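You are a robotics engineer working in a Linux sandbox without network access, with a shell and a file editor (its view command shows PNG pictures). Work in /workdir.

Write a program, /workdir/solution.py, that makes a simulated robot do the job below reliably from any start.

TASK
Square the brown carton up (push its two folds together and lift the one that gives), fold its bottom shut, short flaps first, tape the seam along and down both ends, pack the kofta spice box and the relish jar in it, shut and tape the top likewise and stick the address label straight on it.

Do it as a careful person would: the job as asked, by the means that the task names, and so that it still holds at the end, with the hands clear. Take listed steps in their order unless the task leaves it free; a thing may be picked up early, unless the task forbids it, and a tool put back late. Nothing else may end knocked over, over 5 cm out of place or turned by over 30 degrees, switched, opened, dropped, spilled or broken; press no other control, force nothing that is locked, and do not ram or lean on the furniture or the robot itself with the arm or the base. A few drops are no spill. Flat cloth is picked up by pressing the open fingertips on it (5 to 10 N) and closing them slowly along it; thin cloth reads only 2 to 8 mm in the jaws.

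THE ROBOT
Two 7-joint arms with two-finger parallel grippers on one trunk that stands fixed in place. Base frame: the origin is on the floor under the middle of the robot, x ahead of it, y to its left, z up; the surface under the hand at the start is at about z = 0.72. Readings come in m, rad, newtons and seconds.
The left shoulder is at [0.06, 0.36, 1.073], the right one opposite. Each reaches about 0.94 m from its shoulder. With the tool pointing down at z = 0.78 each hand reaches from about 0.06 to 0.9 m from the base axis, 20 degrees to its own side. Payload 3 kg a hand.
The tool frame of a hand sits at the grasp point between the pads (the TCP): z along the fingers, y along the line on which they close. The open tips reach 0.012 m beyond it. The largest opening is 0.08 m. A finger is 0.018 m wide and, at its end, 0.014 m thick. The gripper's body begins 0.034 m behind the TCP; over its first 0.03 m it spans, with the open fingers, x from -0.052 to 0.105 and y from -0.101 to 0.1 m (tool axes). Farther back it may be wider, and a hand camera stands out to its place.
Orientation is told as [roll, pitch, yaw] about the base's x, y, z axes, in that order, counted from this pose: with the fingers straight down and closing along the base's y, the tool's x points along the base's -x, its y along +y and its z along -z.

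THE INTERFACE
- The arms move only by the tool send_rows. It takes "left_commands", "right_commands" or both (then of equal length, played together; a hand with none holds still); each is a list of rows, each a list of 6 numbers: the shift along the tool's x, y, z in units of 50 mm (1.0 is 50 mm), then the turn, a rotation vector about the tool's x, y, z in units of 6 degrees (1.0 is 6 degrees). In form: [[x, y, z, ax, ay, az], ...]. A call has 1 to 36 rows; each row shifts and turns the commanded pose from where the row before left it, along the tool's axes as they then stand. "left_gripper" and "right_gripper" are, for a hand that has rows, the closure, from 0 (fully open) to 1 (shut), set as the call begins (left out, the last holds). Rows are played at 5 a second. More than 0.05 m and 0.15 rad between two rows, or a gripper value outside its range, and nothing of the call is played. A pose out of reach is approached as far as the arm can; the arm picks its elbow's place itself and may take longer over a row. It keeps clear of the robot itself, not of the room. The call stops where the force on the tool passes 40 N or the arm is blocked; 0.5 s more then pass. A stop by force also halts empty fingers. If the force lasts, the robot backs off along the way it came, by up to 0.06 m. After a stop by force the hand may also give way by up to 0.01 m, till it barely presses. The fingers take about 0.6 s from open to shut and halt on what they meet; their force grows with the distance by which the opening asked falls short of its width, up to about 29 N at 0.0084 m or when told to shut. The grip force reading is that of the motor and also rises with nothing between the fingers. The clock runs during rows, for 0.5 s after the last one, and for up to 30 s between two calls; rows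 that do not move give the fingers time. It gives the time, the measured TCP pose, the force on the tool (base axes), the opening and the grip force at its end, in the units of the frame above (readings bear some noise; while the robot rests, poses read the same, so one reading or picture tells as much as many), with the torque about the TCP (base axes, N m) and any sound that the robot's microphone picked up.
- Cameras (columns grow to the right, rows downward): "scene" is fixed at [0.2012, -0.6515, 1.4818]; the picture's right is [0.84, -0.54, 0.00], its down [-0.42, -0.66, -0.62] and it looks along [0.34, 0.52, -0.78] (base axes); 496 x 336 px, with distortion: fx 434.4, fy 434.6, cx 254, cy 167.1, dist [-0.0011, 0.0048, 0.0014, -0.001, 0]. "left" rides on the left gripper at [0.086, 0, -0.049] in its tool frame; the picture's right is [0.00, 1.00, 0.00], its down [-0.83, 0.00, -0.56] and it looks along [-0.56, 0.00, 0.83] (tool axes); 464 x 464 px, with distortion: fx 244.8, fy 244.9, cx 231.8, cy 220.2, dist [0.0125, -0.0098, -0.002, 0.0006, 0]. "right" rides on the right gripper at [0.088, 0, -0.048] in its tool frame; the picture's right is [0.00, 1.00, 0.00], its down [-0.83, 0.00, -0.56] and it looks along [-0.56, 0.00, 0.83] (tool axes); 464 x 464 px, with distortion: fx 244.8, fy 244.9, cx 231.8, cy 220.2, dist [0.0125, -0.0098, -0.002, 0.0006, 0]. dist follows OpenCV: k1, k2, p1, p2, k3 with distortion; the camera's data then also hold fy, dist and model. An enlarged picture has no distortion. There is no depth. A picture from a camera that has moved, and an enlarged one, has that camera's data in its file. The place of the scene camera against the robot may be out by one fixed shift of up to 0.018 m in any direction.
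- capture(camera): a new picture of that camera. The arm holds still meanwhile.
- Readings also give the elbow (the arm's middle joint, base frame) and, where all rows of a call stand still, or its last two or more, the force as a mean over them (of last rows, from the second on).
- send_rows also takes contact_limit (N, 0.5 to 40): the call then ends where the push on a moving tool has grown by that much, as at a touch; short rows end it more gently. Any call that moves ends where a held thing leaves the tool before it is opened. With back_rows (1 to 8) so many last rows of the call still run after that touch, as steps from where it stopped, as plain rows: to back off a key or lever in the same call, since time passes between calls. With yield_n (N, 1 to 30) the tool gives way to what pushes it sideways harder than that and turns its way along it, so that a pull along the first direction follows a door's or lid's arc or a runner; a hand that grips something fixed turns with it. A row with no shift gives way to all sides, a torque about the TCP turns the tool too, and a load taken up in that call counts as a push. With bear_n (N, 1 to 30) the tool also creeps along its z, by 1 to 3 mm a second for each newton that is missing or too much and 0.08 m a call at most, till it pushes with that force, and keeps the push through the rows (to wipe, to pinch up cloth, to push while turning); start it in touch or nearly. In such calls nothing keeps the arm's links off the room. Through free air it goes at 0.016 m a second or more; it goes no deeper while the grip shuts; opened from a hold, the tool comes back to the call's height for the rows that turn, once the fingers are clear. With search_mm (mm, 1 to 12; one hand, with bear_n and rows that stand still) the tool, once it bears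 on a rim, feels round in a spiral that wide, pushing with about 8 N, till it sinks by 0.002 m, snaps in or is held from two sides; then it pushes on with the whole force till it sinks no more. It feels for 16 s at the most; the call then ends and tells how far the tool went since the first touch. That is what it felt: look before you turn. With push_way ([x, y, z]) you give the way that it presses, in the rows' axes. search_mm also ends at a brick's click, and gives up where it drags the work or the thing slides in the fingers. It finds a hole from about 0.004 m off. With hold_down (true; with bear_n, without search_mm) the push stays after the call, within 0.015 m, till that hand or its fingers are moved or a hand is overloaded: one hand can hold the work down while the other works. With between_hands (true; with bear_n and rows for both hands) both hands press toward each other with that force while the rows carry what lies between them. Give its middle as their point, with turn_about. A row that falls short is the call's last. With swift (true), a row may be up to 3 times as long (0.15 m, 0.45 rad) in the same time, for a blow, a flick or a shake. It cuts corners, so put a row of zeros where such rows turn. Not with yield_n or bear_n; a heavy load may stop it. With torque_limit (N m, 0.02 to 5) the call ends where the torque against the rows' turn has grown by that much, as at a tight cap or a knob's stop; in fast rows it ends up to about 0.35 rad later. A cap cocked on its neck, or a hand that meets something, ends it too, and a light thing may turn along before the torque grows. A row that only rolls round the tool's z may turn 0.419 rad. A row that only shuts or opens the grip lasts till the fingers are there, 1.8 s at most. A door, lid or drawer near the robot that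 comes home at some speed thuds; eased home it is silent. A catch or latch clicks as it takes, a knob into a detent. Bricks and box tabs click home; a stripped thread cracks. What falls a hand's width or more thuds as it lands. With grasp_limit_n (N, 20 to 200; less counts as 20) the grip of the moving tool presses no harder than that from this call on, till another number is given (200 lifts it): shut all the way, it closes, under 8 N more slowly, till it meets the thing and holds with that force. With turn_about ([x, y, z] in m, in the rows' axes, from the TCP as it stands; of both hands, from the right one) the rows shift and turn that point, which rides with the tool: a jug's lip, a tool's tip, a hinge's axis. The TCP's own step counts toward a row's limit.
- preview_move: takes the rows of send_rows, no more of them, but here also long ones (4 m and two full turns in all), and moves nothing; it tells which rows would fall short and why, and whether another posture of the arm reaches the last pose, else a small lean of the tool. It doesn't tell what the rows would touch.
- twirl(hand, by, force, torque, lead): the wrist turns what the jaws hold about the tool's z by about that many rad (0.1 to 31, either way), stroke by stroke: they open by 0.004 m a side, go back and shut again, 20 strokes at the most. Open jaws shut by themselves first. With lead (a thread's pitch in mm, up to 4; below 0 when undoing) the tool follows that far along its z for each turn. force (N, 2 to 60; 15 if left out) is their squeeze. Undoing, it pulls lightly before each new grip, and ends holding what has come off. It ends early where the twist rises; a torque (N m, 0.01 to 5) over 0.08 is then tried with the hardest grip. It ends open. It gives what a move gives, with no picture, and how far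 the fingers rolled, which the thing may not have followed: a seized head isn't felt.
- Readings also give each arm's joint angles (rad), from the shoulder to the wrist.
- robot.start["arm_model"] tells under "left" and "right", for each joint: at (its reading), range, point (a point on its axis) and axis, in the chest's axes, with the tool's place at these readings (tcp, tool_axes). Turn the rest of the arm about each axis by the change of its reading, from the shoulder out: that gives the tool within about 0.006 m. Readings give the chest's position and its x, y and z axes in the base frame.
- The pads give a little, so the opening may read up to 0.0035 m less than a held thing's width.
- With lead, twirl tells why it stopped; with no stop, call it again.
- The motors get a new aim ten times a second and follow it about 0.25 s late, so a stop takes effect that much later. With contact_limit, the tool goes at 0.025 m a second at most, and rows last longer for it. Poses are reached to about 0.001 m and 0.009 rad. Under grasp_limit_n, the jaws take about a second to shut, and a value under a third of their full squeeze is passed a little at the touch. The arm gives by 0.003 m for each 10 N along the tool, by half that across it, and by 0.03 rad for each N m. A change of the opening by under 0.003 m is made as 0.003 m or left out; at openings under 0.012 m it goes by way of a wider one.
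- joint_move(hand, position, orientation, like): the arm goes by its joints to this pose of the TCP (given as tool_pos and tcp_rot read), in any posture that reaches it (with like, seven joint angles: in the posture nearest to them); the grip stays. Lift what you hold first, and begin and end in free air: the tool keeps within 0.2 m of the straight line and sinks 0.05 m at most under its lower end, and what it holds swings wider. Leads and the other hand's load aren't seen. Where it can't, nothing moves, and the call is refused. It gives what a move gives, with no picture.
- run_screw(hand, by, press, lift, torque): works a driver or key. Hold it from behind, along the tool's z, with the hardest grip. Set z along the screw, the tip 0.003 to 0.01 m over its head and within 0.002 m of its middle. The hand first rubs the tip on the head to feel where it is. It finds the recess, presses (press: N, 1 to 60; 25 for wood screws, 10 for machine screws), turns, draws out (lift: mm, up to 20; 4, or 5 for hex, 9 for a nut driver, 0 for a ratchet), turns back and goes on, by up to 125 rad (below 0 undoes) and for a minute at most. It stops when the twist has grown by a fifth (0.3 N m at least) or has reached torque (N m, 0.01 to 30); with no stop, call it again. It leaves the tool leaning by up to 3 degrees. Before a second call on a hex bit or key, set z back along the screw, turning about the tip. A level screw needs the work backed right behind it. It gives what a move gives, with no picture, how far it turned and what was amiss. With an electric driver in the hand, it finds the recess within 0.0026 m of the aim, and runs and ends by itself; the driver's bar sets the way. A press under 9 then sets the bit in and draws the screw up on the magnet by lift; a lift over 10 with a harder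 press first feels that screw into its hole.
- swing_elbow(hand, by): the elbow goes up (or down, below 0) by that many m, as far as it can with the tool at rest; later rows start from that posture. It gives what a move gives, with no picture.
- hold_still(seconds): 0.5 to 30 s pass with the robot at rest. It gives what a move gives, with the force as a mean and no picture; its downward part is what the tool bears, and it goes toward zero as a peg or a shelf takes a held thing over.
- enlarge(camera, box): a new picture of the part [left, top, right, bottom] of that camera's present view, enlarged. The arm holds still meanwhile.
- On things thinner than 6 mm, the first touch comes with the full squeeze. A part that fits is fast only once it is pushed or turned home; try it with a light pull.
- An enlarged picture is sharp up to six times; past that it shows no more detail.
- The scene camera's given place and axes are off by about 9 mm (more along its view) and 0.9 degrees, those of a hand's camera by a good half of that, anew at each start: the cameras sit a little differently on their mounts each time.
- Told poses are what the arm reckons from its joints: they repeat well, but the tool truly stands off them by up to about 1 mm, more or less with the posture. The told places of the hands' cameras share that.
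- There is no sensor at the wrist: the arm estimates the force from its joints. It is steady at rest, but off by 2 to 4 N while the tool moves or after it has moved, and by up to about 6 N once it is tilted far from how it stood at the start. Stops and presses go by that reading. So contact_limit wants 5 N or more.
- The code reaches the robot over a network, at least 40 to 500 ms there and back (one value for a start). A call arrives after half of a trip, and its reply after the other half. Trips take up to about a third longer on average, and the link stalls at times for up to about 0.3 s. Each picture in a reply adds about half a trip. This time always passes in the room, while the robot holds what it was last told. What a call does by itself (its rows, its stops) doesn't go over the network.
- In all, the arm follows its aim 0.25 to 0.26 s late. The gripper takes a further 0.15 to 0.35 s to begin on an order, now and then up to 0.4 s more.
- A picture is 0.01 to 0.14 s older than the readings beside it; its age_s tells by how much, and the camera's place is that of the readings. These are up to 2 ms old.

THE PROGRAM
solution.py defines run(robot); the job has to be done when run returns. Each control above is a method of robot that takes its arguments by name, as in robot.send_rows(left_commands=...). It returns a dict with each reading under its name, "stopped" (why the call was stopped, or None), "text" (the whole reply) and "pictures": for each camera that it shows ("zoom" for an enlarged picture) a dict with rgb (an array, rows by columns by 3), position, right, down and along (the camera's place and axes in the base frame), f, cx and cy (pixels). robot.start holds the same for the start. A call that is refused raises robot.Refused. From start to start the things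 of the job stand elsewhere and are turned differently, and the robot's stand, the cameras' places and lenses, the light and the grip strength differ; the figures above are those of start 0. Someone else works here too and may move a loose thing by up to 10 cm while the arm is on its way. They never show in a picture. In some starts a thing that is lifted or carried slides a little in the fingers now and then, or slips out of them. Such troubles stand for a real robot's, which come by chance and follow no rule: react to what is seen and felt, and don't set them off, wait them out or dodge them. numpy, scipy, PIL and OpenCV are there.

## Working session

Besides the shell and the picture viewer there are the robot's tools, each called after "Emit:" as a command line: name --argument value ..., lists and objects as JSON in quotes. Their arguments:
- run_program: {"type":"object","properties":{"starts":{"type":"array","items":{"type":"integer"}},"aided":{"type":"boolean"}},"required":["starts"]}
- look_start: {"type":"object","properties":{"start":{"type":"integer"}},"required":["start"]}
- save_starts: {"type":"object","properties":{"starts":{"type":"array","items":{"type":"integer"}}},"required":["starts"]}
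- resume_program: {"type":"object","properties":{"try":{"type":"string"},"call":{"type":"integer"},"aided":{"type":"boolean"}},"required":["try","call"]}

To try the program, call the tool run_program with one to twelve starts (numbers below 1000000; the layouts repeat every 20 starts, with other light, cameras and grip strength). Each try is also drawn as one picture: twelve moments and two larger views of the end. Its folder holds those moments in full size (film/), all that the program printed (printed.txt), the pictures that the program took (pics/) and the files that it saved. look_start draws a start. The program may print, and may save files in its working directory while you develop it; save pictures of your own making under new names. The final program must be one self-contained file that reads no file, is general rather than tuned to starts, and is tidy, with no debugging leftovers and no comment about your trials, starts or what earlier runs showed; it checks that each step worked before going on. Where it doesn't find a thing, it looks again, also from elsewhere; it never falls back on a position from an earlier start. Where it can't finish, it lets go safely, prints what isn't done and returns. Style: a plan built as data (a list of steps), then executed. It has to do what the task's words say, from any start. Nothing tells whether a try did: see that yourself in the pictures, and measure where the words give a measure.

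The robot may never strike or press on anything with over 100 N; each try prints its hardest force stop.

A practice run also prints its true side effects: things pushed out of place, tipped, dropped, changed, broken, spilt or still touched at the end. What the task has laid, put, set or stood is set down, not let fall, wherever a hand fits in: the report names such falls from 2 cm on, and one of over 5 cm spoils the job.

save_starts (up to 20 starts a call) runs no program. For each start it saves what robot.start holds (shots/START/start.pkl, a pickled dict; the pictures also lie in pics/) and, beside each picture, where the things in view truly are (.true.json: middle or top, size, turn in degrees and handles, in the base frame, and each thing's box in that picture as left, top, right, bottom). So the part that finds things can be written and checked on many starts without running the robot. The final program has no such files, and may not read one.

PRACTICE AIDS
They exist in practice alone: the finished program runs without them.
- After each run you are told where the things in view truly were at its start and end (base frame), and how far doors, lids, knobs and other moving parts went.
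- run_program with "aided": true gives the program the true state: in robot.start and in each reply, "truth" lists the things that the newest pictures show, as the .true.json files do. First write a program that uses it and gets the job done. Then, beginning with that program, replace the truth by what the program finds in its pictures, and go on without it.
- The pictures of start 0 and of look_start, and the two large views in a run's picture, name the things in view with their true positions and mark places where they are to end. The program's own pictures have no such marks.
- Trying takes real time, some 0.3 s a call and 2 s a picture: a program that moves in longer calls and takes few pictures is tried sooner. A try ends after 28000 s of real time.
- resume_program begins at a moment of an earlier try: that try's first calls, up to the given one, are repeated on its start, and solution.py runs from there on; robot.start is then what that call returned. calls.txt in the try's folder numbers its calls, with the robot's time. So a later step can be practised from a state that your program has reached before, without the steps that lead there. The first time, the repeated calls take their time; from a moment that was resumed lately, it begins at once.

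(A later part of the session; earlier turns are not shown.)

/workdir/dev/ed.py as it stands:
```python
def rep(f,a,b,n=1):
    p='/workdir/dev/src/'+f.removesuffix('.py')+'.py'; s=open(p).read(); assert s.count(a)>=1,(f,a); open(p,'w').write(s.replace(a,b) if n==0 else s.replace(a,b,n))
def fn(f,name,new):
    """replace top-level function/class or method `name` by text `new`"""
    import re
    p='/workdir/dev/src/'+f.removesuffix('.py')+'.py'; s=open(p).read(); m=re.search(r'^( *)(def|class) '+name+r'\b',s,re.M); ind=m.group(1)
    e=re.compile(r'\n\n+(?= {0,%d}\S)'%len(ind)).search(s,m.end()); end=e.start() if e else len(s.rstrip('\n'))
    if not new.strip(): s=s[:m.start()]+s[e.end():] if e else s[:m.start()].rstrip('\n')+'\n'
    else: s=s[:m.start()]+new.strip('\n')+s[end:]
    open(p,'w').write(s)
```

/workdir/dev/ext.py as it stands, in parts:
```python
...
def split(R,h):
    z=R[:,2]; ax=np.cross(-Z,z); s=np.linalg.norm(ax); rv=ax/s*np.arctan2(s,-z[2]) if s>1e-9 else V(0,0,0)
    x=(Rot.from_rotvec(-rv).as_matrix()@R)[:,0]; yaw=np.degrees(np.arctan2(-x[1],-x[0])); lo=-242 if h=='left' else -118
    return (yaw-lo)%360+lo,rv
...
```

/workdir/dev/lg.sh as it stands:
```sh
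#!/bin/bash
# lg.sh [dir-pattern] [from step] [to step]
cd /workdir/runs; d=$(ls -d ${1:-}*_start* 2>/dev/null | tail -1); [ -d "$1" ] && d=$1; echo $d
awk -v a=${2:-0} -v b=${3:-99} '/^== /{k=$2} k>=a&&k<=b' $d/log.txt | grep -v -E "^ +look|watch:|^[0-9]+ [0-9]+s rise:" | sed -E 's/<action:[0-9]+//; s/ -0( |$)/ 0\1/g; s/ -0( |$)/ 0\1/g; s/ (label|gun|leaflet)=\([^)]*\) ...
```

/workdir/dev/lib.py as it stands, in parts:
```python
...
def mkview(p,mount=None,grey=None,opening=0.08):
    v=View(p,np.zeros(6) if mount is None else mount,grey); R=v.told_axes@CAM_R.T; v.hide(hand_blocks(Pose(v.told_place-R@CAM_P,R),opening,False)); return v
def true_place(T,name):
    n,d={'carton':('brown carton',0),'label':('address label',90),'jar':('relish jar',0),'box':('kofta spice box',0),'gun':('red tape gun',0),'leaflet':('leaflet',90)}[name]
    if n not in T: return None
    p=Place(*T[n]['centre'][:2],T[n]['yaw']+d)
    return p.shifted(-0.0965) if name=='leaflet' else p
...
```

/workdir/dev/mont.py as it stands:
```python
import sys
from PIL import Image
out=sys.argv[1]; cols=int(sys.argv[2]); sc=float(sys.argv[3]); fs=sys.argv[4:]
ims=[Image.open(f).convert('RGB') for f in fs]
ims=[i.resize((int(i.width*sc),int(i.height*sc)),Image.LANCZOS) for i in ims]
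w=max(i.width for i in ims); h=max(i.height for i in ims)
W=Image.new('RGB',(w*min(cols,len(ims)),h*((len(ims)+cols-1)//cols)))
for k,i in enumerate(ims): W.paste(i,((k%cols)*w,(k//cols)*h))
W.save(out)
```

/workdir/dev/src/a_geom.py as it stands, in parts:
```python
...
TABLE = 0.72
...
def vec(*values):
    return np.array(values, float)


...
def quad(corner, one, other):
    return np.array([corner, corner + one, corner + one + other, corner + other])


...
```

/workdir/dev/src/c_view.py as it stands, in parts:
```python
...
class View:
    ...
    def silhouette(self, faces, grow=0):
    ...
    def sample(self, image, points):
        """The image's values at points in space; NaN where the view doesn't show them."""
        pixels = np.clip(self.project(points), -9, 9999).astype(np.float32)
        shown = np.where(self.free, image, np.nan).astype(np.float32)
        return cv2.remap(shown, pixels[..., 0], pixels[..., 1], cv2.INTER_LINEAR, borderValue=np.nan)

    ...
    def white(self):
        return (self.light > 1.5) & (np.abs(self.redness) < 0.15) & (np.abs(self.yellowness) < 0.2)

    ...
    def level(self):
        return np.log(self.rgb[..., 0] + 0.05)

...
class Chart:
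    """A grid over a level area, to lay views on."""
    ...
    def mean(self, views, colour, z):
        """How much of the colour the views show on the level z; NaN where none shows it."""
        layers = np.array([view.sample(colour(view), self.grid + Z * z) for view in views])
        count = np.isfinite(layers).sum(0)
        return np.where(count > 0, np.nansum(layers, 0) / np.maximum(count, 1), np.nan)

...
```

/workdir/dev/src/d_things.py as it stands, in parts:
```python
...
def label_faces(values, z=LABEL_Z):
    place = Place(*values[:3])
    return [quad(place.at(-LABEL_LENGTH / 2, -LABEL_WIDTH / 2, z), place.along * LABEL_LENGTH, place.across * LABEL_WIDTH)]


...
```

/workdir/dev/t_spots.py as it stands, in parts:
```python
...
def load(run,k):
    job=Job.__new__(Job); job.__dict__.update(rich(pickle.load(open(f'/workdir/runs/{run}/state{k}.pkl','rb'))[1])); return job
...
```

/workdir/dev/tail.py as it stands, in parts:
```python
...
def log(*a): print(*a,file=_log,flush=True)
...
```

```bash
cd /workdir/dev; cat src/c_view.py
```

```text
# ---------------------------------------------------------------- pictures

class View:
    """An undistorted hand-camera picture, with colours relative to the table's grey."""

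    def __init__(self, picture, mount, grey=None):
        self.focal = vec(picture["f"], picture.get("fy", picture["f"]))
        self.middle = vec(picture["cx"], picture["cy"])
        lens = np.array([[self.focal[0], 0, self.middle[0]], [0, self.focal[1], self.middle[1]], [0, 0, 1]])
        rgb = cv2.undistort(np.ascontiguousarray(picture["rgb"]), lens, np.asarray(picture.get("dist", np.zeros(5))))
        self.size = vec(*rgb.shape[1::-1])
        self.told_place = np.asarray(picture["position"], float)
        self.told_axes = np.column_stack([picture["right"], picture["down"], picture["along"]])
        self.mount = mount
        self.grey = self.commonest_grey(rgb) if grey is None else grey
        self.rgb = rgb.astype(np.float32) / self.grey.astype(np.float32)
        r, g, b = np.moveaxis(cv2.GaussianBlur(self.rgb, (0, 0), 0.9) + 0.02, -1, 0)
        self.redness, self.yellowness, self.light = np.log(r / g), np.log(g / b), (r + g + b) / 3
        self.free = np.ones(r.shape, bool)          # not hidden by the hand or anything in it

    @staticmethod
    def commonest_grey(rgb):
        pixels = cv2.blur(rgb, (5, 5))[:290:3, ::3].reshape(-1, 3).astype(float) + 1
        pixels = pixels[(np.ptp(pixels, axis=1) < 0.26 * pixels.max(1)) & (pixels[:, 0] < 1.1 * pixels[:, 2])]
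        grey = np.median(pixels, axis=0)
        return np.median(pixels[np.abs(pixels / grey - 1).max(1) < 0.25], axis=0)

    def camera(self, mount=None):
        mount = self.mount if mount is None else mount
        return self.told_place + self.told_axes @ mount[:3], self.told_axes @ Rotation.from_rotvec(mount[3:]).as_matrix()

    def project(self, points, mount=None):
        place, axes = self.camera(mount)
        local = (points - place) @ axes
        return self.middle + self.focal * local[..., :2] / np.maximum(local[..., 2:], 0.01)

    def silhouette(self, faces, grow=0):
        mask = np.zeros(self.light.shape, np.uint8)
        for face in faces:
            if ((face - self.told_place) @ self.told_axes[:, 2]).min() > 0.015:
                cv2.fillConvexPoly(mask, np.rint(self.project(face) * 16).astype(np.int32), 1, shift=4)
        if grow:
            mask = (cv2.dilate if grow > 0 else cv2.erode)(mask, np.ones((2 * abs(grow) + 1,) * 2, np.uint8))
        return mask > 0

    def hide(self, blocks):
        self.free &= ~self.silhouette([face for block in blocks for face in block.faces()], 3)

    def sample(self, image, points):
        """The image's values at points in space; NaN where the view doesn't show them."""
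        pixels = np.clip(self.project(points), -9, 9999).astype(np.float32)
        shown = np.where(self.free, image, np.nan).astype(np.float32)
        return cv2.remap(shown, pixels[..., 0], pixels[..., 1], cv2.INTER_LINEAR, borderValue=np.nan)

    def share(self, mask, faces):
        """The part of the faces' picture that the mask covers."""
        region = self.silhouette(faces) & self.free
        return mask[region].mean() if region.sum() > 12 else np.nan

    @property
    def neutral(self):
        return (np.abs(self.redness) < 0.08) & (np.abs(self.yellowness) < 0.11)

    @property
    def table(self):
        return self.neutral & (self.light > 0.6) & (self.light < 1.3)

    @property
    def card(self):
        return (self.redness > 0.11) & (self.redness < 0.31) & (self.yellowness > 0.14) & (self.yellowness < 0.46)

    @property
    def brown(self):
        return (self.redness > 0.1) & (self.redness < 0.65) & (self.yellowness > 0.12)

    @property
    def yellow(self):
        glare = (self.light > 1.4) & (self.yellowness > 0.33)
        return (self.redness > -0.05) & (self.redness < 0.55) & ((self.yellowness > 0.56) & (self.light > 0.75) | glare)

    @property
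    def red(self):
        return (self.redness > 0.42) & (self.yellowness < 0.45 * self.redness)

    @property
    def white(self):
        return (self.light > 1.5) & (np.abs(self.redness) < 0.15) & (np.abs(self.yellowness) < 0.2)

    @property
    def pale(self):
        return (self.light > 1.22) & (np.abs(self.redness) < 0.13) & (np.abs(self.yellowness) < 0.22)

    @property
    def warm(self):
        return (self.redness > 0.09) & (self.redness + self.yellowness > 0.18)

    @property
    def level(self):
        return np.log(self.rgb[..., 0] + 0.05)

    @property
    def ribbed(self):
        """How much the picture looks like the cut edge of corrugated card."""
        detail = np.abs(cv2.GaussianBlur(self.level, (0, 0), 0.7) - cv2.GaussianBlur(self.level, (0, 0), 2.5))
        return np.clip(cv2.GaussianBlur(detail * self.brown, (0, 0), 1.5) / 0.12, 0, 1)

    @property
    def warmth(self):
        return self.rgb[..., 0] - self.rgb[..., 2]


class Outline(NamedTuple):
    """How a thing stands out: its faces from its parameters, and (signal, inside, outside) from a view."""
    faces: Callable
    contrast: Callable


class EdgeMatch:
    """Points on an outline's silhouette, each paired with the nearest fitting edge in one view."""

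    def __init__(self, view, outline, values, reach):
        self.view, self.outline = view, outline
        faces = outline.faces(values)
        covered = view.silhouette(faces)
        ends, parts, normals, first = [], [], [], 0
        for face in faces:
            corners = view.project(face)
            for k, corner in enumerate(corners):
                step = corners[(k + 1) % len(face)] - corner
                length = np.linalg.norm(step)
                if 1.5 < length < 1500:
                    normal = vec(step[1], -step[0]) / length
                    normal *= np.sign(normal @ (corner - corners.mean(0)))
                    count = max(1, int(length / 5))
                    parts += list((np.arange(count) + 0.5) / count)
                    ends += [(first + k, first + (k + 1) % len(face))] * count
                    normals += [normal] * count
            first += len(face)
        self.ends, self.parts = np.array(ends, int).reshape(-1, 2), np.array(parts)[:, None]
        self.normals = np.array(normals).reshape(-1, 2)
        self.targets = view.project(self.points(faces))
        self.keep((self.targets > 4).all(1) & (self.targets < view.size - 5).all(1))
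        self.keep(~self.look(covered, vec(1.8))[:, 0] & ~self.look(covered, vec(4))[:, 0]
                  & self.look(view.free, vec(-3, 3)).all(1))
        self.expected = len(self.parts)

        signal, inside, outside = outline.contrast(view)
        steps = np.arange(-reach - 1, reach + 1.1, 0.5)
        fall = -gaussian_filter1d(self.look(signal, steps), 1.6, axis=1, order=1, mode="nearest")
        fits = self.look(inside & view.free, steps - 2.5) & self.look(outside & view.free, steps + 2.5)
        fits &= (fall > np.roll(fall, 1, 1)) & (fall >= np.roll(fall, -1, 1)) & (np.abs(steps) <= reach) & (fall > 0.008)
        best = np.clip(np.argmax(fits * fall / (1 + np.abs(steps) / reach), axis=1), 1, len(steps) - 2)
        before, peak, after = (fall[np.arange(len(best)), best + k] for k in (-1, 0, 1))
        offsets = steps[best] + 0.25 * (after - before) / np.maximum(2 * peak - before - after, 1e-9)
        self.targets = self.targets + self.normals * offsets[:, None]
        self.keep(fits.any(1))

    def keep(self, chosen):
        self.ends, self.parts, self.normals, self.targets = (
            a[chosen] for a in (self.ends, self.parts, self.normals, self.targets))

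    def look(self, image, steps):
        pixels = self.targets[:, None] + self.normals[:, None] * steps[None, :, None]
        return map_coordinates(image, [pixels[..., 1], pixels[..., 0]], order=int(image.dtype != bool), mode="nearest")

    def points(self, faces):
        corners = np.concatenate(faces)
        return corners[self.ends[:, 0]] * (1 - self.parts) + corners[self.ends[:, 1]] * self.parts

    def misses(self, faces, mount=None):
        return ((self.view.project(self.points(faces), mount) - self.targets) * self.normals).sum(1)


def fit_outline(views, outline, guess, spread, reaches=(12, 7, 4, 2.5, 2.5)):
    """Parameters that lay the outline on the views' edges, and the part of it that found its edge."""
    guess, spread = np.asarray(guess, float), np.asarray(spread, float)
    steps = np.zeros(len(guess))
    for reach in reaches:
        matches = [EdgeMatch(view, outline, guess + steps * spread, reach) for view in views]

        def misses(s):
            faces = outline.faces(guess + s * spread)
            return np.concatenate([match.misses(faces) for match in matches] + [s])
        result = least_squares(misses, steps, loss="cauchy", f_scale=reach / 4, max_nfev=8)
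        steps = result.x
    found = (np.abs(result.fun[:-len(steps)]) < 1.2).sum()
    return guess + steps * spread, found / max(20, sum(match.expected for match in matches))


def fit_mount(views, things):
    """The camera's offset on its mount (shift, turn) that makes its views of the things agree."""
    spread = np.concatenate([vec(0.005, 0.005, 0.005, 0.008, 0.008, 0.008)] + [vec(0.05, 0.05, 20)] * len(things))
    guess = np.concatenate([views[0].mount] + [place for _, place in things])
    steps = np.zeros(len(guess))
    for reach in (12, 8, 5, 3, 2.5):
        values = guess + steps * spread
        for view in views:
            view.mount = values[:6]
        matches = [[EdgeMatch(view, outline, place, reach) for view in views]
                   for (outline, _), place in zip(things, values[6:].reshape(-1, 3))]

        def misses(s):
            trial = guess + s * spread
            shapes = [outline.faces(place) for (outline, _), place in zip(things, trial[6:].reshape(-1, 3))]
            return np.concatenate([m.misses(faces, trial[:6]) for row, faces in zip(matches, shapes) for m in row] + [s])
        steps = least_squares(misses, steps, loss="cauchy", f_scale=reach / 4, max_nfev=8).x
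    for view in views:
        view.mount = (guess + steps * spread)[:6]
    return views[0].mount


class Chart:
    """A grid over a level area, to lay views on."""

    def __init__(self, xs, ys, cell):
        self.cell = cell
        self.grid = np.stack(np.meshgrid(np.arange(*xs, cell), np.arange(*ys, cell), [0.0], indexing="ij"), -1)[:, :, 0]

    def mean(self, views, colour, z):
        """How much of the colour the views show on the level z; NaN where none shows it."""
        layers = np.array([view.sample(colour(view), self.grid + Z * z) for view in views])
        count = np.isfinite(layers).sum(0)
        return np.where(count > 0, np.nansum(layers, 0) / np.maximum(count, 1), np.nan)

    def best_place(self, chart, faces, yaws, rim=0.008):
        """The place where the flat shape is best filled and least surrounded by the charted colour."""
        half = int((max(np.abs(face[:, :2]).max() for face in faces(Place(0, 0))) * 1.5 + rim) / self.cell)
        chart = np.nan_to_num(chart.astype(np.float32), nan=0.25)
        best = (-np.inf, None)
        for yaw in yaws:
            shape = np.zeros((2 * half + 1,) * 2, np.uint8)
            for face in faces(Place(0, 0, yaw)):
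                cv2.fillConvexPoly(shape, np.rint((face[:, 1::-1] / self.cell + half) * 16).astype(np.int32), 1, shift=4)
            ring = cv2.dilate(shape, np.ones((3, 3), np.uint8), iterations=int(np.ceil(rim / self.cell))) - shape
            score = cv2.filter2D(chart, -1, (shape / shape.sum() - 0.7 * ring / ring.sum()).astype(np.float32),
                                 borderType=cv2.BORDER_REPLICATE)
            top = np.unravel_index(score.argmax(), score.shape)
            if score[top] > best[0]:
                best = (score[top], Place(*self.grid[top][:2], yaw))
        return best[1], best[0]
```

```bash
cd /workdir/dev; cat src/d_things.py
```

```text
# ---------------------------------------------------------------- shapes of the things

RIGHT_SIDE, FAR_END, LEFT_SIDE, NEAR_END = range(4)
LONG, SHORT = (RIGHT_SIDE, LEFT_SIDE), (FAR_END, NEAR_END)
OPEN, SHUT = (0, 0, 0, 0), (90, 90, 90, 90)      # flap angles, in that order
GUN_ROLLER = vec(0.1412, -0.0502, 0)             # gun axes: handle to nose, towards the blade, up when it lies
GUN_ROLL = vec(0.036, 0.009, 0)
GUN_HANDLE = ((-0.153, -0.019), (-0.0282, -0.0062), (-0.015, 0.015))
GUN_Z, ROLLER_RADIUS, ROLL_RADIUS, HUB_RADIUS, ROLL_HALF = TABLE + 0.029, 0.0123, 0.0535, 0.037, 0.025
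LEAFLET_WIDTH, LEAFLET_HEIGHT, LEAFLET_LEAN = 0.42, 0.32, 35


def hand_blocks(pose, opening=0.0, whole=True):
    """The gripper, and with `whole` its camera and wrist too, as boxes."""
    gap = opening / 2
    spans = [((-0.02, 0.02), (-0.102, 0.102), (-0.105 if whole else -0.06, -0.034))]
    for s in (-1, 1):
        spans += [((-0.01, 0.01), sorted((s * gap, s * (gap + 0.015))), (-0.008, TIP)),
                  ((-0.011, 0.011), sorted((s * (gap + 0.002), s * (gap + 0.027))), (-0.036, -0.008))]
    if whole:
        spans += [((-0.052, -0.02), (-0.017, 0.017), (-0.08, -0.045)), ((0.078, 0.115), (-0.016, 0.016), (-0.083, -0.05)),
                  ((0.02, 0.09), (-0.01, 0.01), (-0.13, -0.083)), ((-0.046, 0.046), (-0.046, 0.046), (-0.27, -0.105))]
    return [Block.spanning(pose.p, pose.R, *span) for span in spans]


def tube_faces(origin, along, across, tube, shear, lower, upper):
    """Both faces of the four walls and eight flaps; the origin is the middle of the first wall's inner face."""
    slant = WIDTH * (along * cos(shear) + across * sin(shear))
    start = origin - along * LENGTH / 2
    ring = [start, start + along * LENGTH, start + along * LENGTH + slant, start + slant, start]
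    sense = np.cross(along, across)
    faces = []
    for k in range(4):
        span = ring[k + 1] - ring[k]
        way = unit(span)
        out = np.cross(way, sense)
        half = HEIGHT / 2 - SHORT_DROP * (k % 2)
        gap = way * (0.003 if k % 2 else 0.001)
        middle = ring[k] + out * CARD / 2
        for side in (-CARD / 2, CARD / 2):
            faces.append(quad(middle + out * side - tube * half, span, tube * 2 * half))
            for end, angle in ((-tube, lower[k]), (tube, upper[k])):
                normal = out * cos(angle) + end * sin(angle)
                faces.append(quad(middle + end * half + gap + normal * side, span - 2 * gap,
                                  FLAP * (end * cos(angle) - out * sin(angle))))
    return faces


def lying_faces(values):
    """The carton on a long wall: that wall's place, then how far it is opened."""
    place = Place(*values[:3])
    shear = values[3] if len(values) > 3 else 2.0
    return tube_faces(place.at(z=TABLE + CARD), place.along, Z, place.across, shear, OPEN, OPEN)


def standing_faces(values, rim):
    """The carton with its upper hinges at `rim`: place, angle between the walls, the four upper flaps."""
    place, shear = Place(*values[:3]), values[3]
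    origin = place.at(-WIDTH / 2 * cos(shear), -WIDTH / 2 * sin(shear), rim - HEIGHT / 2)
    return tube_faces(origin, place.along, place.across, Z, shear, OPEN if rim == RIM_INVERTED else SHUT, values[4:8])


def label_faces(values, z=LABEL_Z):
    place = Place(*values[:3])
    return [quad(place.at(-LABEL_LENGTH / 2, -LABEL_WIDTH / 2, z), place.along * LABEL_LENGTH, place.across * LABEL_WIDTH)]


def leaflet_faces(place):
    """The leaflet's foot, as it shows on a chart of the table."""
    return [quad(place.at(0, -LEAFLET_WIDTH / 2), place.across * LEAFLET_WIDTH, place.along * 0.04)]


def lid_faces(values):
    return [disc(vec(values[0], values[1], TABLE + JAR_HEIGHT), JAR_RADIUS - 0.001)]


def gun_faces(values):
    """The gun's red parts: handle and hub."""
    place = Place(*values)
    hub = disc(place.at(*GUN_ROLL[:2], GUN_Z + ROLL_HALF), HUB_RADIUS, 28)
    return Block.spanning(place.at(z=GUN_Z), place.axes, *GUN_HANDLE).faces() + [hub]


def blocks_of(name, place):
    """A thing on the table (of the carton, its flat state) as boxes to keep clear of."""
    if name == "carton":
        return [Block.standing(place, (-0.112, 0.262), (-0.127, 0.127), (0, 0.013))]
    if name == "jar":
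        return [Block.standing(place.shifted(0, 0, yaw), (-0.026, 0.026), (-0.014, 0.014), (0, JAR_HEIGHT))
                for yaw in (0, 60, 120)]
    if name == "box":
        return [Block(place.at(z=TABLE + BOX_SIZE[2] / 2), place.axes, BOX_SIZE / 2)]
    if name == "gun":
        roll = place.shifted(*GUN_ROLL[:2])
        return ([Block.standing(roll.shifted(0, 0, yaw), (-0.054, 0.054), (-0.023, 0.023), (0, 0.058)) for yaw in (0, 45, 90, 135)]
                + [Block.standing(place, *GUN_HANDLE[:2], (0, 0.045)), Block.standing(place, (0.08, 0.155), (-0.063, -0.015), (0, 0.056))])
    if name == "label":
        return [Block.standing(place, (-0.033, 0.086), (-0.06, 0.06), (0, 0.075)),
                Block.standing(place, (-0.057, -0.033), (-0.038, 0.038), (0.06, 0.076))]
    axes = turn(place.across, LEAFLET_LEAN) @ place.axes
    return [Block.spanning(place.at(), axes, (0, 0.05), (-LEAFLET_WIDTH / 2, LEAFLET_WIDTH / 2), (0, LEAFLET_HEIGHT))]


def standing_block(place, rim, splay):
    half = SIDE + FLAP * sin(max(0, splay))
    return Block.standing(place, (-END, END), (-half, half), (0, rim + FLAP - TABLE))


def block_faces(name, place):
    return [face for block in blocks_of(name, place) for face in block.faces()]


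def card_contrast(view):
    return view.warmth, view.brown, view.neutral


def filled(mask, size):
    return cv2.morphologyEx(mask.astype(np.uint8), cv2.MORPH_CLOSE, np.ones((size, size), np.uint8)) > 0


LYING = Outline(lying_faces, card_contrast)
LABEL = Outline(label_faces, lambda v: (v.rgb.min(2), v.white, ~v.white))
JAR = Outline(lid_faces, lambda v: (v.rgb[..., 1] - v.rgb[..., 2], v.yellow, v.free))
BOX = Outline(lambda values: block_faces("box", Place(*values)), lambda v: (v.warmth, v.warm, v.neutral))
GUN = Outline(gun_faces, lambda v: (v.rgb[..., 0] - 2 * v.rgb[..., 1] + 0.8 * v.rgb[..., 2], v.red, ~v.red))


class Looks(NamedTuple):
    """How to search for a thing: its shape and colour, the level that shows it, the yaws it may have."""
    faces: Callable
    colour: Callable
    z: float
    yaws: range
    least_score: float
    outline: Outline = None


LOOKS = {
    "carton": Looks(lying_faces, lambda v: v.card, TABLE + 0.008, range(-140, -39, 4), 0.5, LYING),
    "label": Looks(label_faces, lambda v: filled(v.white, 7), LABEL_Z, range(-60, 61, 6), 0.45, LABEL),
    "leaflet": Looks(leaflet_faces, lambda v: filled(v.pale & v.free, 25), TABLE + 0.01, range(-24, 25, 2), 0.3),
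    "jar": Looks(lid_faces, lambda v: v.yellow, TABLE + JAR_HEIGHT - 0.003, range(1), 0.45, JAR),
    "box": Looks(BOX.faces, lambda v: filled(v.warm, 7), TABLE + 0.03, range(0, 180, 10), 0.45, BOX),
    "gun": Looks(GUN.faces, lambda v: v.red, TABLE + 0.05, range(-180, 180, 5), 0.45, GUN),
}


def find(name, views, near=None, others=(), roughly=False):
    """The thing's place in the views, leaving the faces of other things aside; None if it isn't there."""
    looks = LOOKS[name]
    large = name in ("carton", "leaflet")
    span = 0.42 if large or name == "gun" else 0.2
    xs, ys = ((0.15, 1.05), (-0.95, 0.65)) if near is None else np.add.outer(near[:2], (-span, span))
    chart = Chart(xs, ys, 0.006 if large else 0.003)
    colour = chart.mean(views, lambda v: looks.colour(v) & ~v.silhouette(others, 1), looks.z)
    for _ in range(4):
        place, score = chart.best_place(colour, looks.faces, looks.yaws)
        if score < looks.least_score:
            break
        if roughly or looks.outline is None:
            return place
        values, found = fit_outline(views, looks.outline, place, (0.02, 0.02, 10), (7, 4, 2.5, 2.5))
        if found > 0.4:
            return Place(*values)
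        colour[np.hypot(chart.grid[..., 0] - place.x, chart.grid[..., 1] - place.y) < 0.035] = 0
    return None


def fit_standing(views, rim, guess, shear, flaps):
    """Place, wall angle and upper flap angles of the standing carton, and how well they fit the views."""
    outline = Outline(lambda values: standing_faces(values, rim), card_contrast)
    gains = [view.free * (2.0 * view.brown - 1) for view in views]
    ribs, levels = [view.ribbed for view in views], [view.level for view in views]

    def refined(values, *reaches):
        return fit_outline(views, outline, values, (0.02, 0.02, 8, 8 if shear < 85 else 1.5, 3, 3, 3, 3), reaches)

    def evidence(values, k):
        """How well the carton fills the brown in the views, and how much flap k's edge looks like a cut through the flutes."""
        faces = outline.faces(values)
        inner, outer = faces[6 * k + 2], faces[6 * k + 5]
        along = np.arange(0, np.linalg.norm(inner[3] - inner[2]), 0.0025)
        edge = ((inner[2] + outer[2]) / 2 + unit(inner[3] - inner[2]) * along[:, None])[None]
        total = 0.0
        for view, gain, rib, level in zip(views, gains, ribs, levels):
            slopes = np.nan_to_num(np.clip(np.gradient(view.sample(level, edge)[0]), -0.15, 0.15))
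            flutes = abs((slopes * np.exp(2j * np.pi * along / FLUTE_PITCH)).mean())
            total += gain[view.silhouette(faces)].sum() / 4000 + np.nan_to_num(view.sample(rib, edge)).mean() + 10 * flutes
        return total

    values = vec(*guess, shear, *flaps)
    for reaches in ((20, 12, 7, 4), (7, 4)):
        values, _ = refined(values, *reaches)
        for k in range(0 if flaps is SHUT else 4):
            values = max((np.where(np.arange(8) == 4 + k, angle, values) for angle in range(-70, 93, 2)),
                         key=lambda trial: evidence(trial, k))
    return refined(values, 5, 3, 2.5)


def tape_shows(views, carton, rim):
    """Whether tape, which has another hue than the card, lies all along the seam and down both ends."""
    def contrast(view, line):
        tape, card = ([np.nanmean(view.sample(hue, np.array([line + carton.across * a for a in offsets])), 0)
                       for hue in (view.redness, view.yellowness)] for offsets in ((-0.01, 0.01), (-0.05, 0.05)))
        return np.hypot(*np.nan_to_num(np.subtract(tape, card)))

    seam = np.linspace(carton.at(-0.1, 0, rim), carton.at(0.1, 0, rim), 40)
    ends = [np.linspace(carton.at(end * END, 0, rim - 0.008), carton.at(end * END, 0, rim - 0.035), 10) for end in (1, -1)]
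    stretches = [np.max([contrast(view, seam) for view in views], 0), *map(contrast, views, ends)]
    return all((stretch > 0.04).mean() > 0.85 for stretch in stretches)


def handle_in(view):
    """The width of the gun's handle and the row where it ends, in a picture from the hand that holds it."""
    red = (view.redness > 0.22) & (view.yellowness < 0.45 * view.redness)
    _, parts = cv2.connectedComponents(cv2.morphologyEx(red.astype(np.uint8), cv2.MORPH_OPEN, np.ones((5, 5), np.uint8)))
    column = int(view.middle[0])
    level = view.level[340:-4, column - 12:column + 12].mean(1)
    return vec(((parts == parts[100, column]) & red)[20:60].sum(1).mean(),
               340 + np.argmin(gaussian_filter1d(level, 1.2, order=1, mode="nearest")))


def interior(views, carton):
    """The inside of the upright carton, as each view shows it."""
    points = placed(Chart((-0.1, 0.1), (-0.07, 0.07), 0.002).grid, carton) + Z * (TABLE + 0.045)
    return np.log(np.array([[view.sample(channel, points) for channel in np.moveaxis(view.rgb, -1, 0)] for view in views]) + 0.05)


def changed_area(before, after):
    change = np.abs(np.nan_to_num(after - before)).max(1) > 0.33
    return max(cv2.erode(part.astype(np.uint8), np.ones((4, 4), np.uint8)).sum() for part in change) * 0.002 ** 2


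def find_table(views):
    """The table's front left corner, with `along` pointing away from the front edge."""
    chart = Chart((0.2, 0.8), (-0.7, 0.75), 0.004)
    grey = chart.mean(views, lambda v: v.table, TABLE)
    points, grey = chart.grid[np.isfinite(grey)], grey[np.isfinite(grey)]

    def sharpest_rise(positions, values):
        bins = ((positions - positions.min()) / chart.cell).astype(int)
        profile = np.bincount(bins, values) / np.maximum(np.bincount(bins), 20)
        rise = gaussian_filter1d(profile, 2, order=1, mode="nearest") * (np.cumsum(profile) < 8)
        return rise.max(), positions.min() + chart.cell * (rise.argmax() + 0.5)

    (_, front), yaw = max((sharpest_rise(points @ heading(yaw), grey), yaw) for yaw in np.arange(-12, 12.1, 0.5))
    strip = np.abs(points @ heading(yaw) - front - 0.16) < 0.14
    _, left = sharpest_rise(points[strip] @ heading(yaw - 90), grey[strip])
    return Place(*(heading(yaw) * front + heading(yaw - 90) * left)[:2], yaw)
```

```bash
cd /workdir/dev; ls ../runs/099_start87 ../runs/099_start87/pics | head -70; cat lib.py; python mont.py /tmp/m.png 3 0.8 $(ls ../runs/099_start87/pics/*left*.png | head -6)
```

```text
../runs/099_start87:
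calls.txt
film
film.png
log.txt
pics
printed.txt
solution.py
state0.pkl
state0_12.pkl
state0_24.pkl
truth0.pkl
v002l.pkl
v003r.pkl
v005l.pkl
v007l.pkl
v009l.pkl
v011l.pkl
v014l.pkl
v015r.pkl
v017l.pkl
v019l.pkl
v021l.pkl
v023l.pkl
v026l.pkl
v027r.pkl
v029l.pkl
v031l.pkl
v033l.pkl
v035l.pkl

../runs/099_start87/pics:
000_left.json
000_left.png
000_right.json
000_right.png
000_scene.json
000_scene.png
002_left.json
002_left.png
003_right.json
003_right.png
006_left.json
006_left.png
008_left.json
008_left.png
011_left.json
011_left.png
013_left.json
013_left.png
014_scene.json
014_scene.png
016_left.json
016_left.png
017_right.json
017_right.png
020_left.json
020_left.png
022_left.json
022_left.png
025_left.json
025_left.png
027_left.json
027_left.png
028_scene.json
028_scene.png
030_left.json
030_left.png
031_right.json
031_right.png
import glob,pickle,sys,time
exec(compile(''.join(open(f).read().rstrip('\n')+'\n\n' for f in sorted(glob.glob('/workdir/dev/src/[a-y]_*.py'))),'/workdir/solution.py','exec'))
np.set_printoptions(precision=4, suppress=True, linewidth=200)
CAM_P,CAM_R=CAMERA
def mkview(p,mount=None,grey=None,opening=0.08):
    v=View(p,np.zeros(6) if mount is None else mount,grey); R=v.told_axes@CAM_R.T; v.hide(hand_blocks(Pose(v.told_place-R@CAM_P,R),opening,False)); return v
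def true_place(T,name):
    n,d={'carton':('brown carton',0),'label':('address label',90),'jar':('relish jar',0),'box':('kofta spice box',0),'gun':('red tape gun',0),'leaflet':('leaflet',90)}[name]
    if n not in T: return None
    p=Place(*T[n]['centre'][:2],T[n]['yaw']+d)
    return p.shifted(-0.0965) if name=='leaflet' else p
def err(name,p,t):
    if p is None: return f'{name}:NONE'
    if t is None: return f'{name}:?'
    d=t.axes.T@(p.at()-t.at())*1000
    return f'{name}:{d[0]:.1f},{d[1]:.1f},'+('' if name=='jar' else f'{wrap(p.yaw-t.yaw,180):.1f}')
def draw(v,faces,im=None,col=(0,255,0),sc=1):
    if im is None: im=cv2.resize(np.clip(v.rgb*120,0,255).astype(np.uint8),None,fx=sc,fy=sc,interpolation=cv2.INTER_CUBIC)
    for f in faces: cv2.polylines(im,[np.rint(((v.project(f)+.5)*sc-.5)*16).astype(np.int32)],True,col,1,cv2.LINE_AA,4)
    return im
def save(ims,cols=3,name='/tmp/m.png'):
    ims=list(ims)+[ims[0]*0]*(-len(ims)%cols)
    cv2.imwrite(name,np.vstack([np.hstack(ims[i:i+cols]) for i in range(0,len(ims),cols)])[...,::-1])
```

View /tmp/m.png

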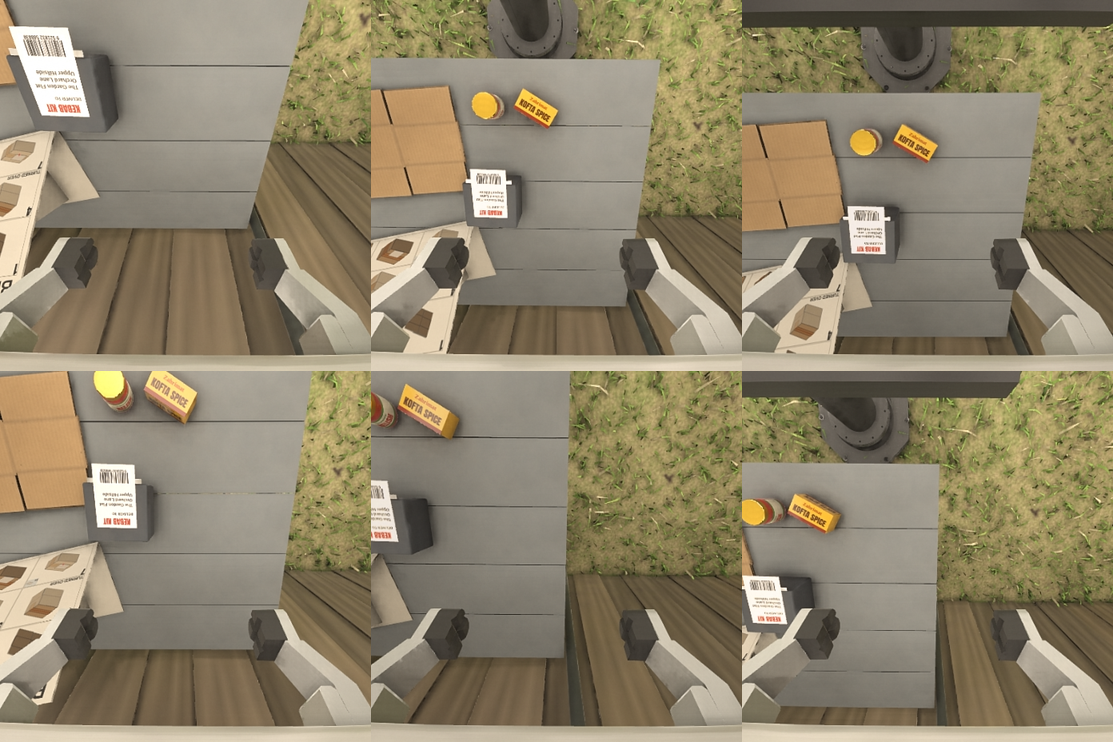

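```bash
cd /workdir/dev; cat > t_white.py <<'EOF'
from lib import *
import os
rows=[]
seen=set()
for f in sorted(glob.glob('/workdir/runs/*_start*/v002l.pkl')):
    s=int(f.split('_start')[1].split('/')[0])
    if s in seen: continue
    seen.add(s)
    d=pickle.load(open(f,'rb')); p=dict(d['p']); p['rgb']=cv2.imdecode(p['rgb'],1)
    v=mkview(p); t=true_place(d['T'],'label')
    if t is None: continue
    m=v.silhouette(label_faces(t),-3)&v.free
    raw=(v.rgb*v.grey)
    hi=m&(v.light>np.percentile(v.light[m],60))
    tb=v.table&v.free; tb[290:]=0
    rows.append((np.median(v.light[hi]),s,np.round(v.grey),np.round(np.median(raw[hi],0)),np.round([np.median(v.redness[hi]),np.median(v.yellowness[hi]),v.white[m].mean(),np.percentile(v.light[tb],99)],2)))
for r in sorted(rows,key=lambda r:r[0]): print(f'{r[0]:.2f}',*r[1:])
EOF
python t_white.py
```

```text
1.06 87 [245. 239. 230.] [255. 251. 244.] [-0.01 -0.01  0.    1.07]
1.61 21 [157. 161. 163.] [255. 255. 255.] [0.03 0.01 0.69 1.11]
1.66 15 [150. 157. 157.] [255. 255. 255.] [0.04 0.   0.67 1.09]
1.71 49 [151. 145. 139.] [255. 251. 237.] [-0.02  0.01  0.57  1.07]
1.72 52 [143. 151. 154.] [255. 255. 255.] [0.05 0.02 0.68 1.11]
1.74 89 [148. 145. 135.] [255. 254. 233.] [-0.01  0.01  0.68  1.07]
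1.75 84 [137. 140. 140.] [242. 244. 243.] [0.01 0.   0.56 1.09]
1.75 67 [149. 146. 144.] [255. 255. 254.] [-0.02 -0.01  0.6   1.13]
1.75 58 [149. 146. 144.] [255. 255. 255.] [-0.02 -0.01  0.64  1.13]
1.76 16 [131. 134. 134.] [233. 233. 234.] [ 0.02 -0.    0.66  1.1 ]
1.77 62 [139. 146. 142.] [243. 252. 254.] [ 0.01 -0.03  0.67  1.12]
1.79 50 [128. 136. 142.] [238. 242. 246.] [0.05 0.03 0.7  1.12]
1.79 68 [140. 143. 147.] [255. 255. 255.] [0.02 0.03 0.72 1.16]
1.81 65 [141. 143. 141.] [255. 255. 253.] [ 0.02 -0.01  0.71  1.12]
1.82 57 [132. 135. 128.] [239. 243. 232.] [ 0.01 -0.01  0.72  1.2 ]
1.84 74 [140. 138. 134.] [255. 255. 246.] [-0.01  0.    0.75  1.1 ]
1.84 76 [125. 125. 122.] [239. 230. 218.] [0.04 0.03 0.79 1.1 ]
1.85 14 [128. 129. 131.] [246. 237. 230.] [0.04 0.04 0.71 1.12]
1.85 93 [134. 140. 143.] [255. 255. 255.] [0.04 0.02 0.71 1.19]
1.86 92 [127. 130. 129.] [247. 241. 231.] [0.04 0.04 0.7  1.11]
1.88 60 [134. 134. 135.] [255. 250. 246.] [0.02 0.02 0.67 1.11]
1.88 44 [120. 124. 127.] [234. 232. 229.] [0.04 0.04 0.71 1.11]
1.88 90 [126. 129. 132.] [247. 243. 239.] [0.04 0.04 0.78 1.1 ]
1.89 63 [139. 138. 130.] [255. 255. 254.] [-0.01 -0.05  0.76  1.13]
1.89 59 [114. 113. 111.] [217. 214. 205.] [0.01 0.02 0.68 1.11]
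1.90 3 [127. 136. 144.] [255. 255. 255.] [0.07 0.06 0.76 1.12]
1.91 28 [125. 136. 140.] [254. 255. 255.] [0.08 0.03 0.67 1.14]
1.91 5 [123. 134. 138.] [245. 254. 254.] [0.05 0.03 0.78 1.14]
1.92 7 [116. 120. 122.] [231. 228. 225.] [0.04 0.03 0.71 1.13]
1.93 46 [112. 112. 112.] [224. 214. 208.] [0.04 0.03 0.82 1.11]
1.93 82 [126. 128. 128.] [253. 246. 238.] [0.04 0.03 0.72 1.12]
1.93 18 [112. 116. 118.] [227. 223. 219.] [0.05 0.04 0.74 1.11]
1.94 1 [124. 130. 132.] [250. 250. 247.] [0.05 0.03 0.74 1.11]
1.95 61 [109. 110. 110.] [221. 214. 206.] [0.04 0.04 0.79 1.09]
1.95 0 [126. 131. 135.] [255. 255. 253.] [0.04 0.03 0.71 1.15]
1.96 86 [110. 111. 115.] [223. 216. 215.] [0.04 0.04 0.74 1.11]
1.96 91 [108. 114. 121.] [220. 223. 227.] [0.04 0.04 0.74 1.18]
1.97 11 [114. 117. 120.] [234. 230. 226.] [0.04 0.04 0.75 1.17]
1.97 71 [127. 127. 125.] [255. 250. 237.] [0.02 0.03 0.78 1.13]
1.97 53 [123. 124. 119.] [248. 243. 227.] [0.03 0.03 0.74 1.1 ]
1.98 88 [113. 116. 117.] [232. 228. 222.] [0.04 0.04 0.78 1.18]
1.98 23 [124. 130. 135.] [255. 255. 255.] [0.05 0.04 0.83 1.11]
2.01 31 [105. 116. 121.] [220. 231. 232.] [0.05 0.04 0.77 1.1 ]
2.02 22 [111. 115. 119.] [234. 232. 231.] [0.04 0.04 0.75 1.08]
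2.03 2 [118. 122. 121.] [249. 246. 236.] [0.04 0.03 0.79 1.15]
```

```bash
cd /workdir/dev; cat > t_grey.py <<'EOF'
from lib import *
def new(v,rgb):
    points = Chart((0.4, 0.8), (-0.7, 0.33), 0.01).grid + Z * TABLE
    pixels = np.stack([v.sample(channel, points).ravel() for channel in cv2.split(cv2.blur(rgb, (5, 5)))], 1)
    pixels = pixels[(np.ptp(pixels, axis=1) < 0.26 * pixels.max(1)) & (np.abs(pixels.mean(1) - 130) < 70)]
    hues = np.log(pixels) @ np.array([[1, -1, 0], [0, 1, -1], [0.05, 0.05, 0.05]]).T
    alike = np.abs(hues[:, None] - hues[::10]).max(2) < 0.04
    c=alike.sum(0)
    return np.median(pixels[alike[:, c.argmax()]], axis=0), c.max(), c[~alike[::10][c.argmax()]&(np.abs(hues[::10]-hues[::10][c.argmax()]).max(1)>.08)].max(initial=0)
seen=set()
for f in sorted(glob.glob('/workdir/runs/*_start*/v002l.pkl')):
    s=int(f.split('_start')[1].split('/')[0])
    if s in seen: continue
    seen.add(s); out=[]
    for g in (f,f.replace('v002l','v003r')):
        d=pickle.load(open(g,'rb')); p=dict(d['p']); p['rgb']=cv2.imdecode(p['rgb'],1)
        v=mkview(p); v.free[:]=True; v.free[290:]=False; n,c,c2=new(v,(v.rgb*v.grey).astype(np.float32))
        out+=[np.round(v.grey).astype(int),np.round(n-v.grey).astype(int),c,c2]
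    print(s,*out)
EOF
python t_grey.py
```

```text
18 [112 116 118] [-2 -3 -2] 1547 48 [128 126 126] [1 1 0] 1573 53
1 [124 130 132] [-6 -6 -5] 1170 38 [103 114 122] [-3 -4 -4] 1172 84
21 [157 161 163] [-7 -7 -7] 1237 40 [ 95 101 105] [4 4 5] 1107 87
3 [127 136 144] [-7 -8 -8] 1226 26 [106 109 115] [-2 -3 -3] 1309 34
22 [111 115 119] [-5 -5 -5] 1239 51 [105 112 122] [-4 -4 -5] 1269 35
23 [124 130 135] [-4 -4 -6] 1241 12 [113 120 125] [-3 -4 -5] 1396 33
28 [125 136 140] [-7 -7 -7] 1257 28 [131 139 144] [-3 -3 -4] 1374 32
31 [105 116 121] [-4 -5 -5] 1366 111 [ 92  98 102] [-5 -5 -5] 1571 128
11 [114 117 120] [-6 -6 -7] 1371 110 [104 104 103] [-6 -5 -6] 1544 106
14 [128 129 131] [-3 -4 -4] 1427 1 [124 125 125] [-3 -4 -3] 1373 23
16 [131 134 134] [-3 -4 -4] 834 20 [148 148 147] [-1 -1  0] 1021 55
7 [116 120 122] [-5 -6 -5] 1414 47 [117 118 118] [-4 -4 -4] 1047 72
15 [150 157 157] [-2 -2 -1] 1275 32 [127 130 128] [-2 -1 -2] 1282 47
0 [126 131 135] [-5 -5 -5] 1251 32 [114 112 108] [-5 -5 -5] 1328 33
2 [118 122 121] [-5 -5 -5] 1242 28 [106 107 104] [-6 -6 -6] 1271 25
5 [123 134 138] [-10 -10  -9] 1159 35 [ 93 103 107] [-2 -2 -2] 1381 30
44 [120 124 127] [-6 -6 -6] 1444 40 [111 113 113] [ -8 -10  -9] 1078 79
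46 [112 112 112] [-3 -4 -3] 1135 30 [111 113 112] [-2 -3 -2] 1176 29
49 [151 145 139] [-5 -6 -8] 1266 25 [150 149 145] [-1 -1 -1] 1014 45
50 [128 136 142] [-2 -2 -2] 1350 37 [110 115 117] [-2 -2 -1] 1123 58
52 [143 151 154] [-2 -3 -3] 1476 25 [136 141 147] [-2 -1 -2] 1300 44
53 [123 124 119] [-10 -10 -10] 1097 38 [125 127 123] [-6 -7 -7] 1333 31
57 [132 135 128] [-10 -11 -11] 1034 36 [125 132 129] [-6 -6 -6] 1142 84
58 [149 146 144] [-2 -3 -3] 1507 39 [116 118 113] [-1 -2 -1] 1627 18
59 [114 113 111] [-5 -5 -5] 1338 74 [126 129 129] [-4 -4 -4] 1165 44
60 [134 134 135] [-5 -4 -5] 1237 25 [117 115 116] [-2 -2 -2] 1366 33
61 [109 110 110] [-4 -4 -4] 1259 63 [122 123 122] [-7 -8 -7] 1160 61
62 [139 146 142] [-7 -8 -7] 1255 20 [82 83 80] [-3 -3 -3] 1254 14
63 [139 138 130] [-6 -6 -6] 1157 15 [134 133 124] [-4 -4 -5] 1357 0
65 [141 143 141] [-10 -10 -10] 1122 36 [129 138 142] [-3 -3 -3] 1437 32
67 [149 146 144] [-7 -6 -6] 1394 0 [158 155 153] [-10 -10 -10] 1130 103
68 [140 143 147] [-10 -11 -11] 1252 25 [118 121 128] [-5 -5 -6] 1389 31
71 [127 127 125] [-6 -6 -6] 1375 121 [108 107 106] [-4 -4 -4] 1566 138
74 [140 138 134] [-2 -3 -2] 1457 19 [121 125 131] [-1 -1 -1] 1372 14
76 [125 125 122] [-4 -5 -5] 795 16 [112 118 118] [ 0 -1  0] 1021 54
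82 [126 128 128] [-8 -8 -8] 1261 33 [102 106 108] [-4 -5 -5] 1202 35
84 [137 140 140] [-7 -7 -7] 1460 45 [131 131 131] [-8 -8 -9] 1016 72
86 [110 111 115] [-3 -3 -3] 1133 25 [ 97  99 104] [-1  0  0] 1161 58
87 [245 239 230] [ -97  -96 -100] 1469 33 [137 134 126] [-7 -7 -8] 1161 67
88 [113 116 117] [-7 -8 -8] 1257 50 [107 111 112] [-2 -3 -2] 1410 37
89 [148 145 135] [-5 -7 -7] 1315 32 [127 128 122] [-4 -4 -4] 1129 45
90 [126 129 132] [-2 -2 -1] 1359 38 [105 110 113] [-1 -2 -1] 1091 31
91 [108 114 121] [-7 -6 -7] 1360 145 [105 114 123] [-4 -4 -4] 1552 127
92 [127 130 129] [-2 -2 -2] 1493 31 [112 107 102] [-3 -2 -3] 1342 9
93 [134 140 143] [-15 -16 -16] 1032 39 [126 138 146] [-7 -8 -8] 1404 41
```

```bash
cd /workdir/dev; cp -r src /tmp/src_old; cat > /tmp/e.py <<'EOF'
from ed import *
rep('c_view',"""    @staticmethod
    def commonest_grey(rgb):
        pixels = cv2.blur(rgb, (5, 5))[:290:3, ::3].reshape(-1, 3).astype(float) + 1
        pixels = pixels[(np.ptp(pixels, axis=1) < 0.26 * pixels.max(1)) & (pixels[:, 0] < 1.1 * pixels[:, 2])]
        grey = np.median(pixels, axis=0)
        return np.median(pixels[np.abs(pixels / grey - 1).max(1) < 0.25], axis=0)
""","""    def commonest_grey(self, rgb):
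        \"\"\"The commonest weak colour of middling brightness within the arms' reach on the table's level.\"\"\"
        area = self.silhouette([quad(vec(0.33, -0.7, TABLE), X * 0.42, Y * 1.08)])
        pixels = cv2.blur(rgb, (5, 5))[::5, ::5][area[::5, ::5]].astype(float) + 1
        pixels = pixels[(np.ptp(pixels, axis=1) < 0.26 * pixels.max(1)) & (np.abs(pixels.mean(1) - 130) < 75)]
        tints = np.log(pixels) @ np.array([[1, 0, 0.05], [-1, 1, 0.05], [0, -1, 0.05]])
        alike = np.abs(tints[:, None] - tints[::10]).max(2) < 0.04
        return np.median(pixels[alike[:, alike.sum(0).argmax()]], axis=0)
""")
rep('c_view',"mask = np.zeros(self.light.shape, np.uint8)","mask = np.zeros(self.size[::-1].astype(int), np.uint8)")
EOF
PYTHONPATH=. python /tmp/e.py; cat > t_grey.py <<'EOF'
from lib import *
seen=set(); D=[]
for f in sorted(glob.glob('/workdir/runs/*_start*/v002l.pkl')):
    s=int(f.split('_start')[1].split('/')[0])
    if s in seen: continue
    seen.add(s); out=[]
    for g in (f,f.replace('v002l','v003r')):
        d=pickle.load(open(g,'rb')); p=dict(d['p']); p['rgb']=cv2.imdecode(p['rgb'],1)
        v=mkview(p); out+=[np.round(100*(v.grey/d['grey']-1),1)]
    D.append(np.concatenate(out))
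    if np.abs(D[-1]).max()>3: print(s,*out)
print(np.median(D,0))
EOF
python t_grey.py;  W=220 ./lg.sh 099_start90 84 104
```

```text
21 [-1.3 -1.2 -1.2] [9.5 8.9 9.5]
31 [-2.9 -2.6 -3.3] [-3.3 -3.1 -2.9]
11 [-3.5 -3.4 -4.2] [-3.8 -3.8 -4.9]
2 [-1.7 -1.6 -1.7] [-3.3 -3.7 -3.8]
5 [-4.9 -4.5 -3.6] [0. 0. 0.]
49 [-2.  -2.8 -4.3] [0. 0. 0.]
53 [-3.3 -4.  -3.4] [-2.4 -2.4 -2.4]
61 [-0.9  0.  -0.9] [-3.3 -3.3 -3.3]
65 [-3.5 -3.5 -3.5] [-0.8 -0.7 -0.7]
67 [-3.4 -2.7 -2.8] [-4.4 -4.5 -4.6]
68 [-4.3 -4.2 -4.1] [-2.5 -2.5 -3.1]
71 [-3.1 -3.1 -3.2] [-1.9 -1.9 -1.9]
76 [-2.4 -3.2 -2.5] [0.9 0.  0.8]
82 [-2.4 -3.1 -2.3] [-2.9 -3.8 -3.7]
87 [-37.6 -38.5 -41.7] [-2.9 -3.  -4. ]
88 [-3.5 -3.4 -3.4] [0. 0. 0.]
89 [-2.  -3.4 -3.7] [-1.6 -2.3 -1.6]
91 [-4.6 -3.5 -4.1] [-2.9 -2.6 -2.4]
93 [-6.  -6.8 -7. ] [-1.6 -1.4 -2.1]
[-1.8 -2.2 -1.7 -0.9 -0.9 -1. ]
099_start90
```

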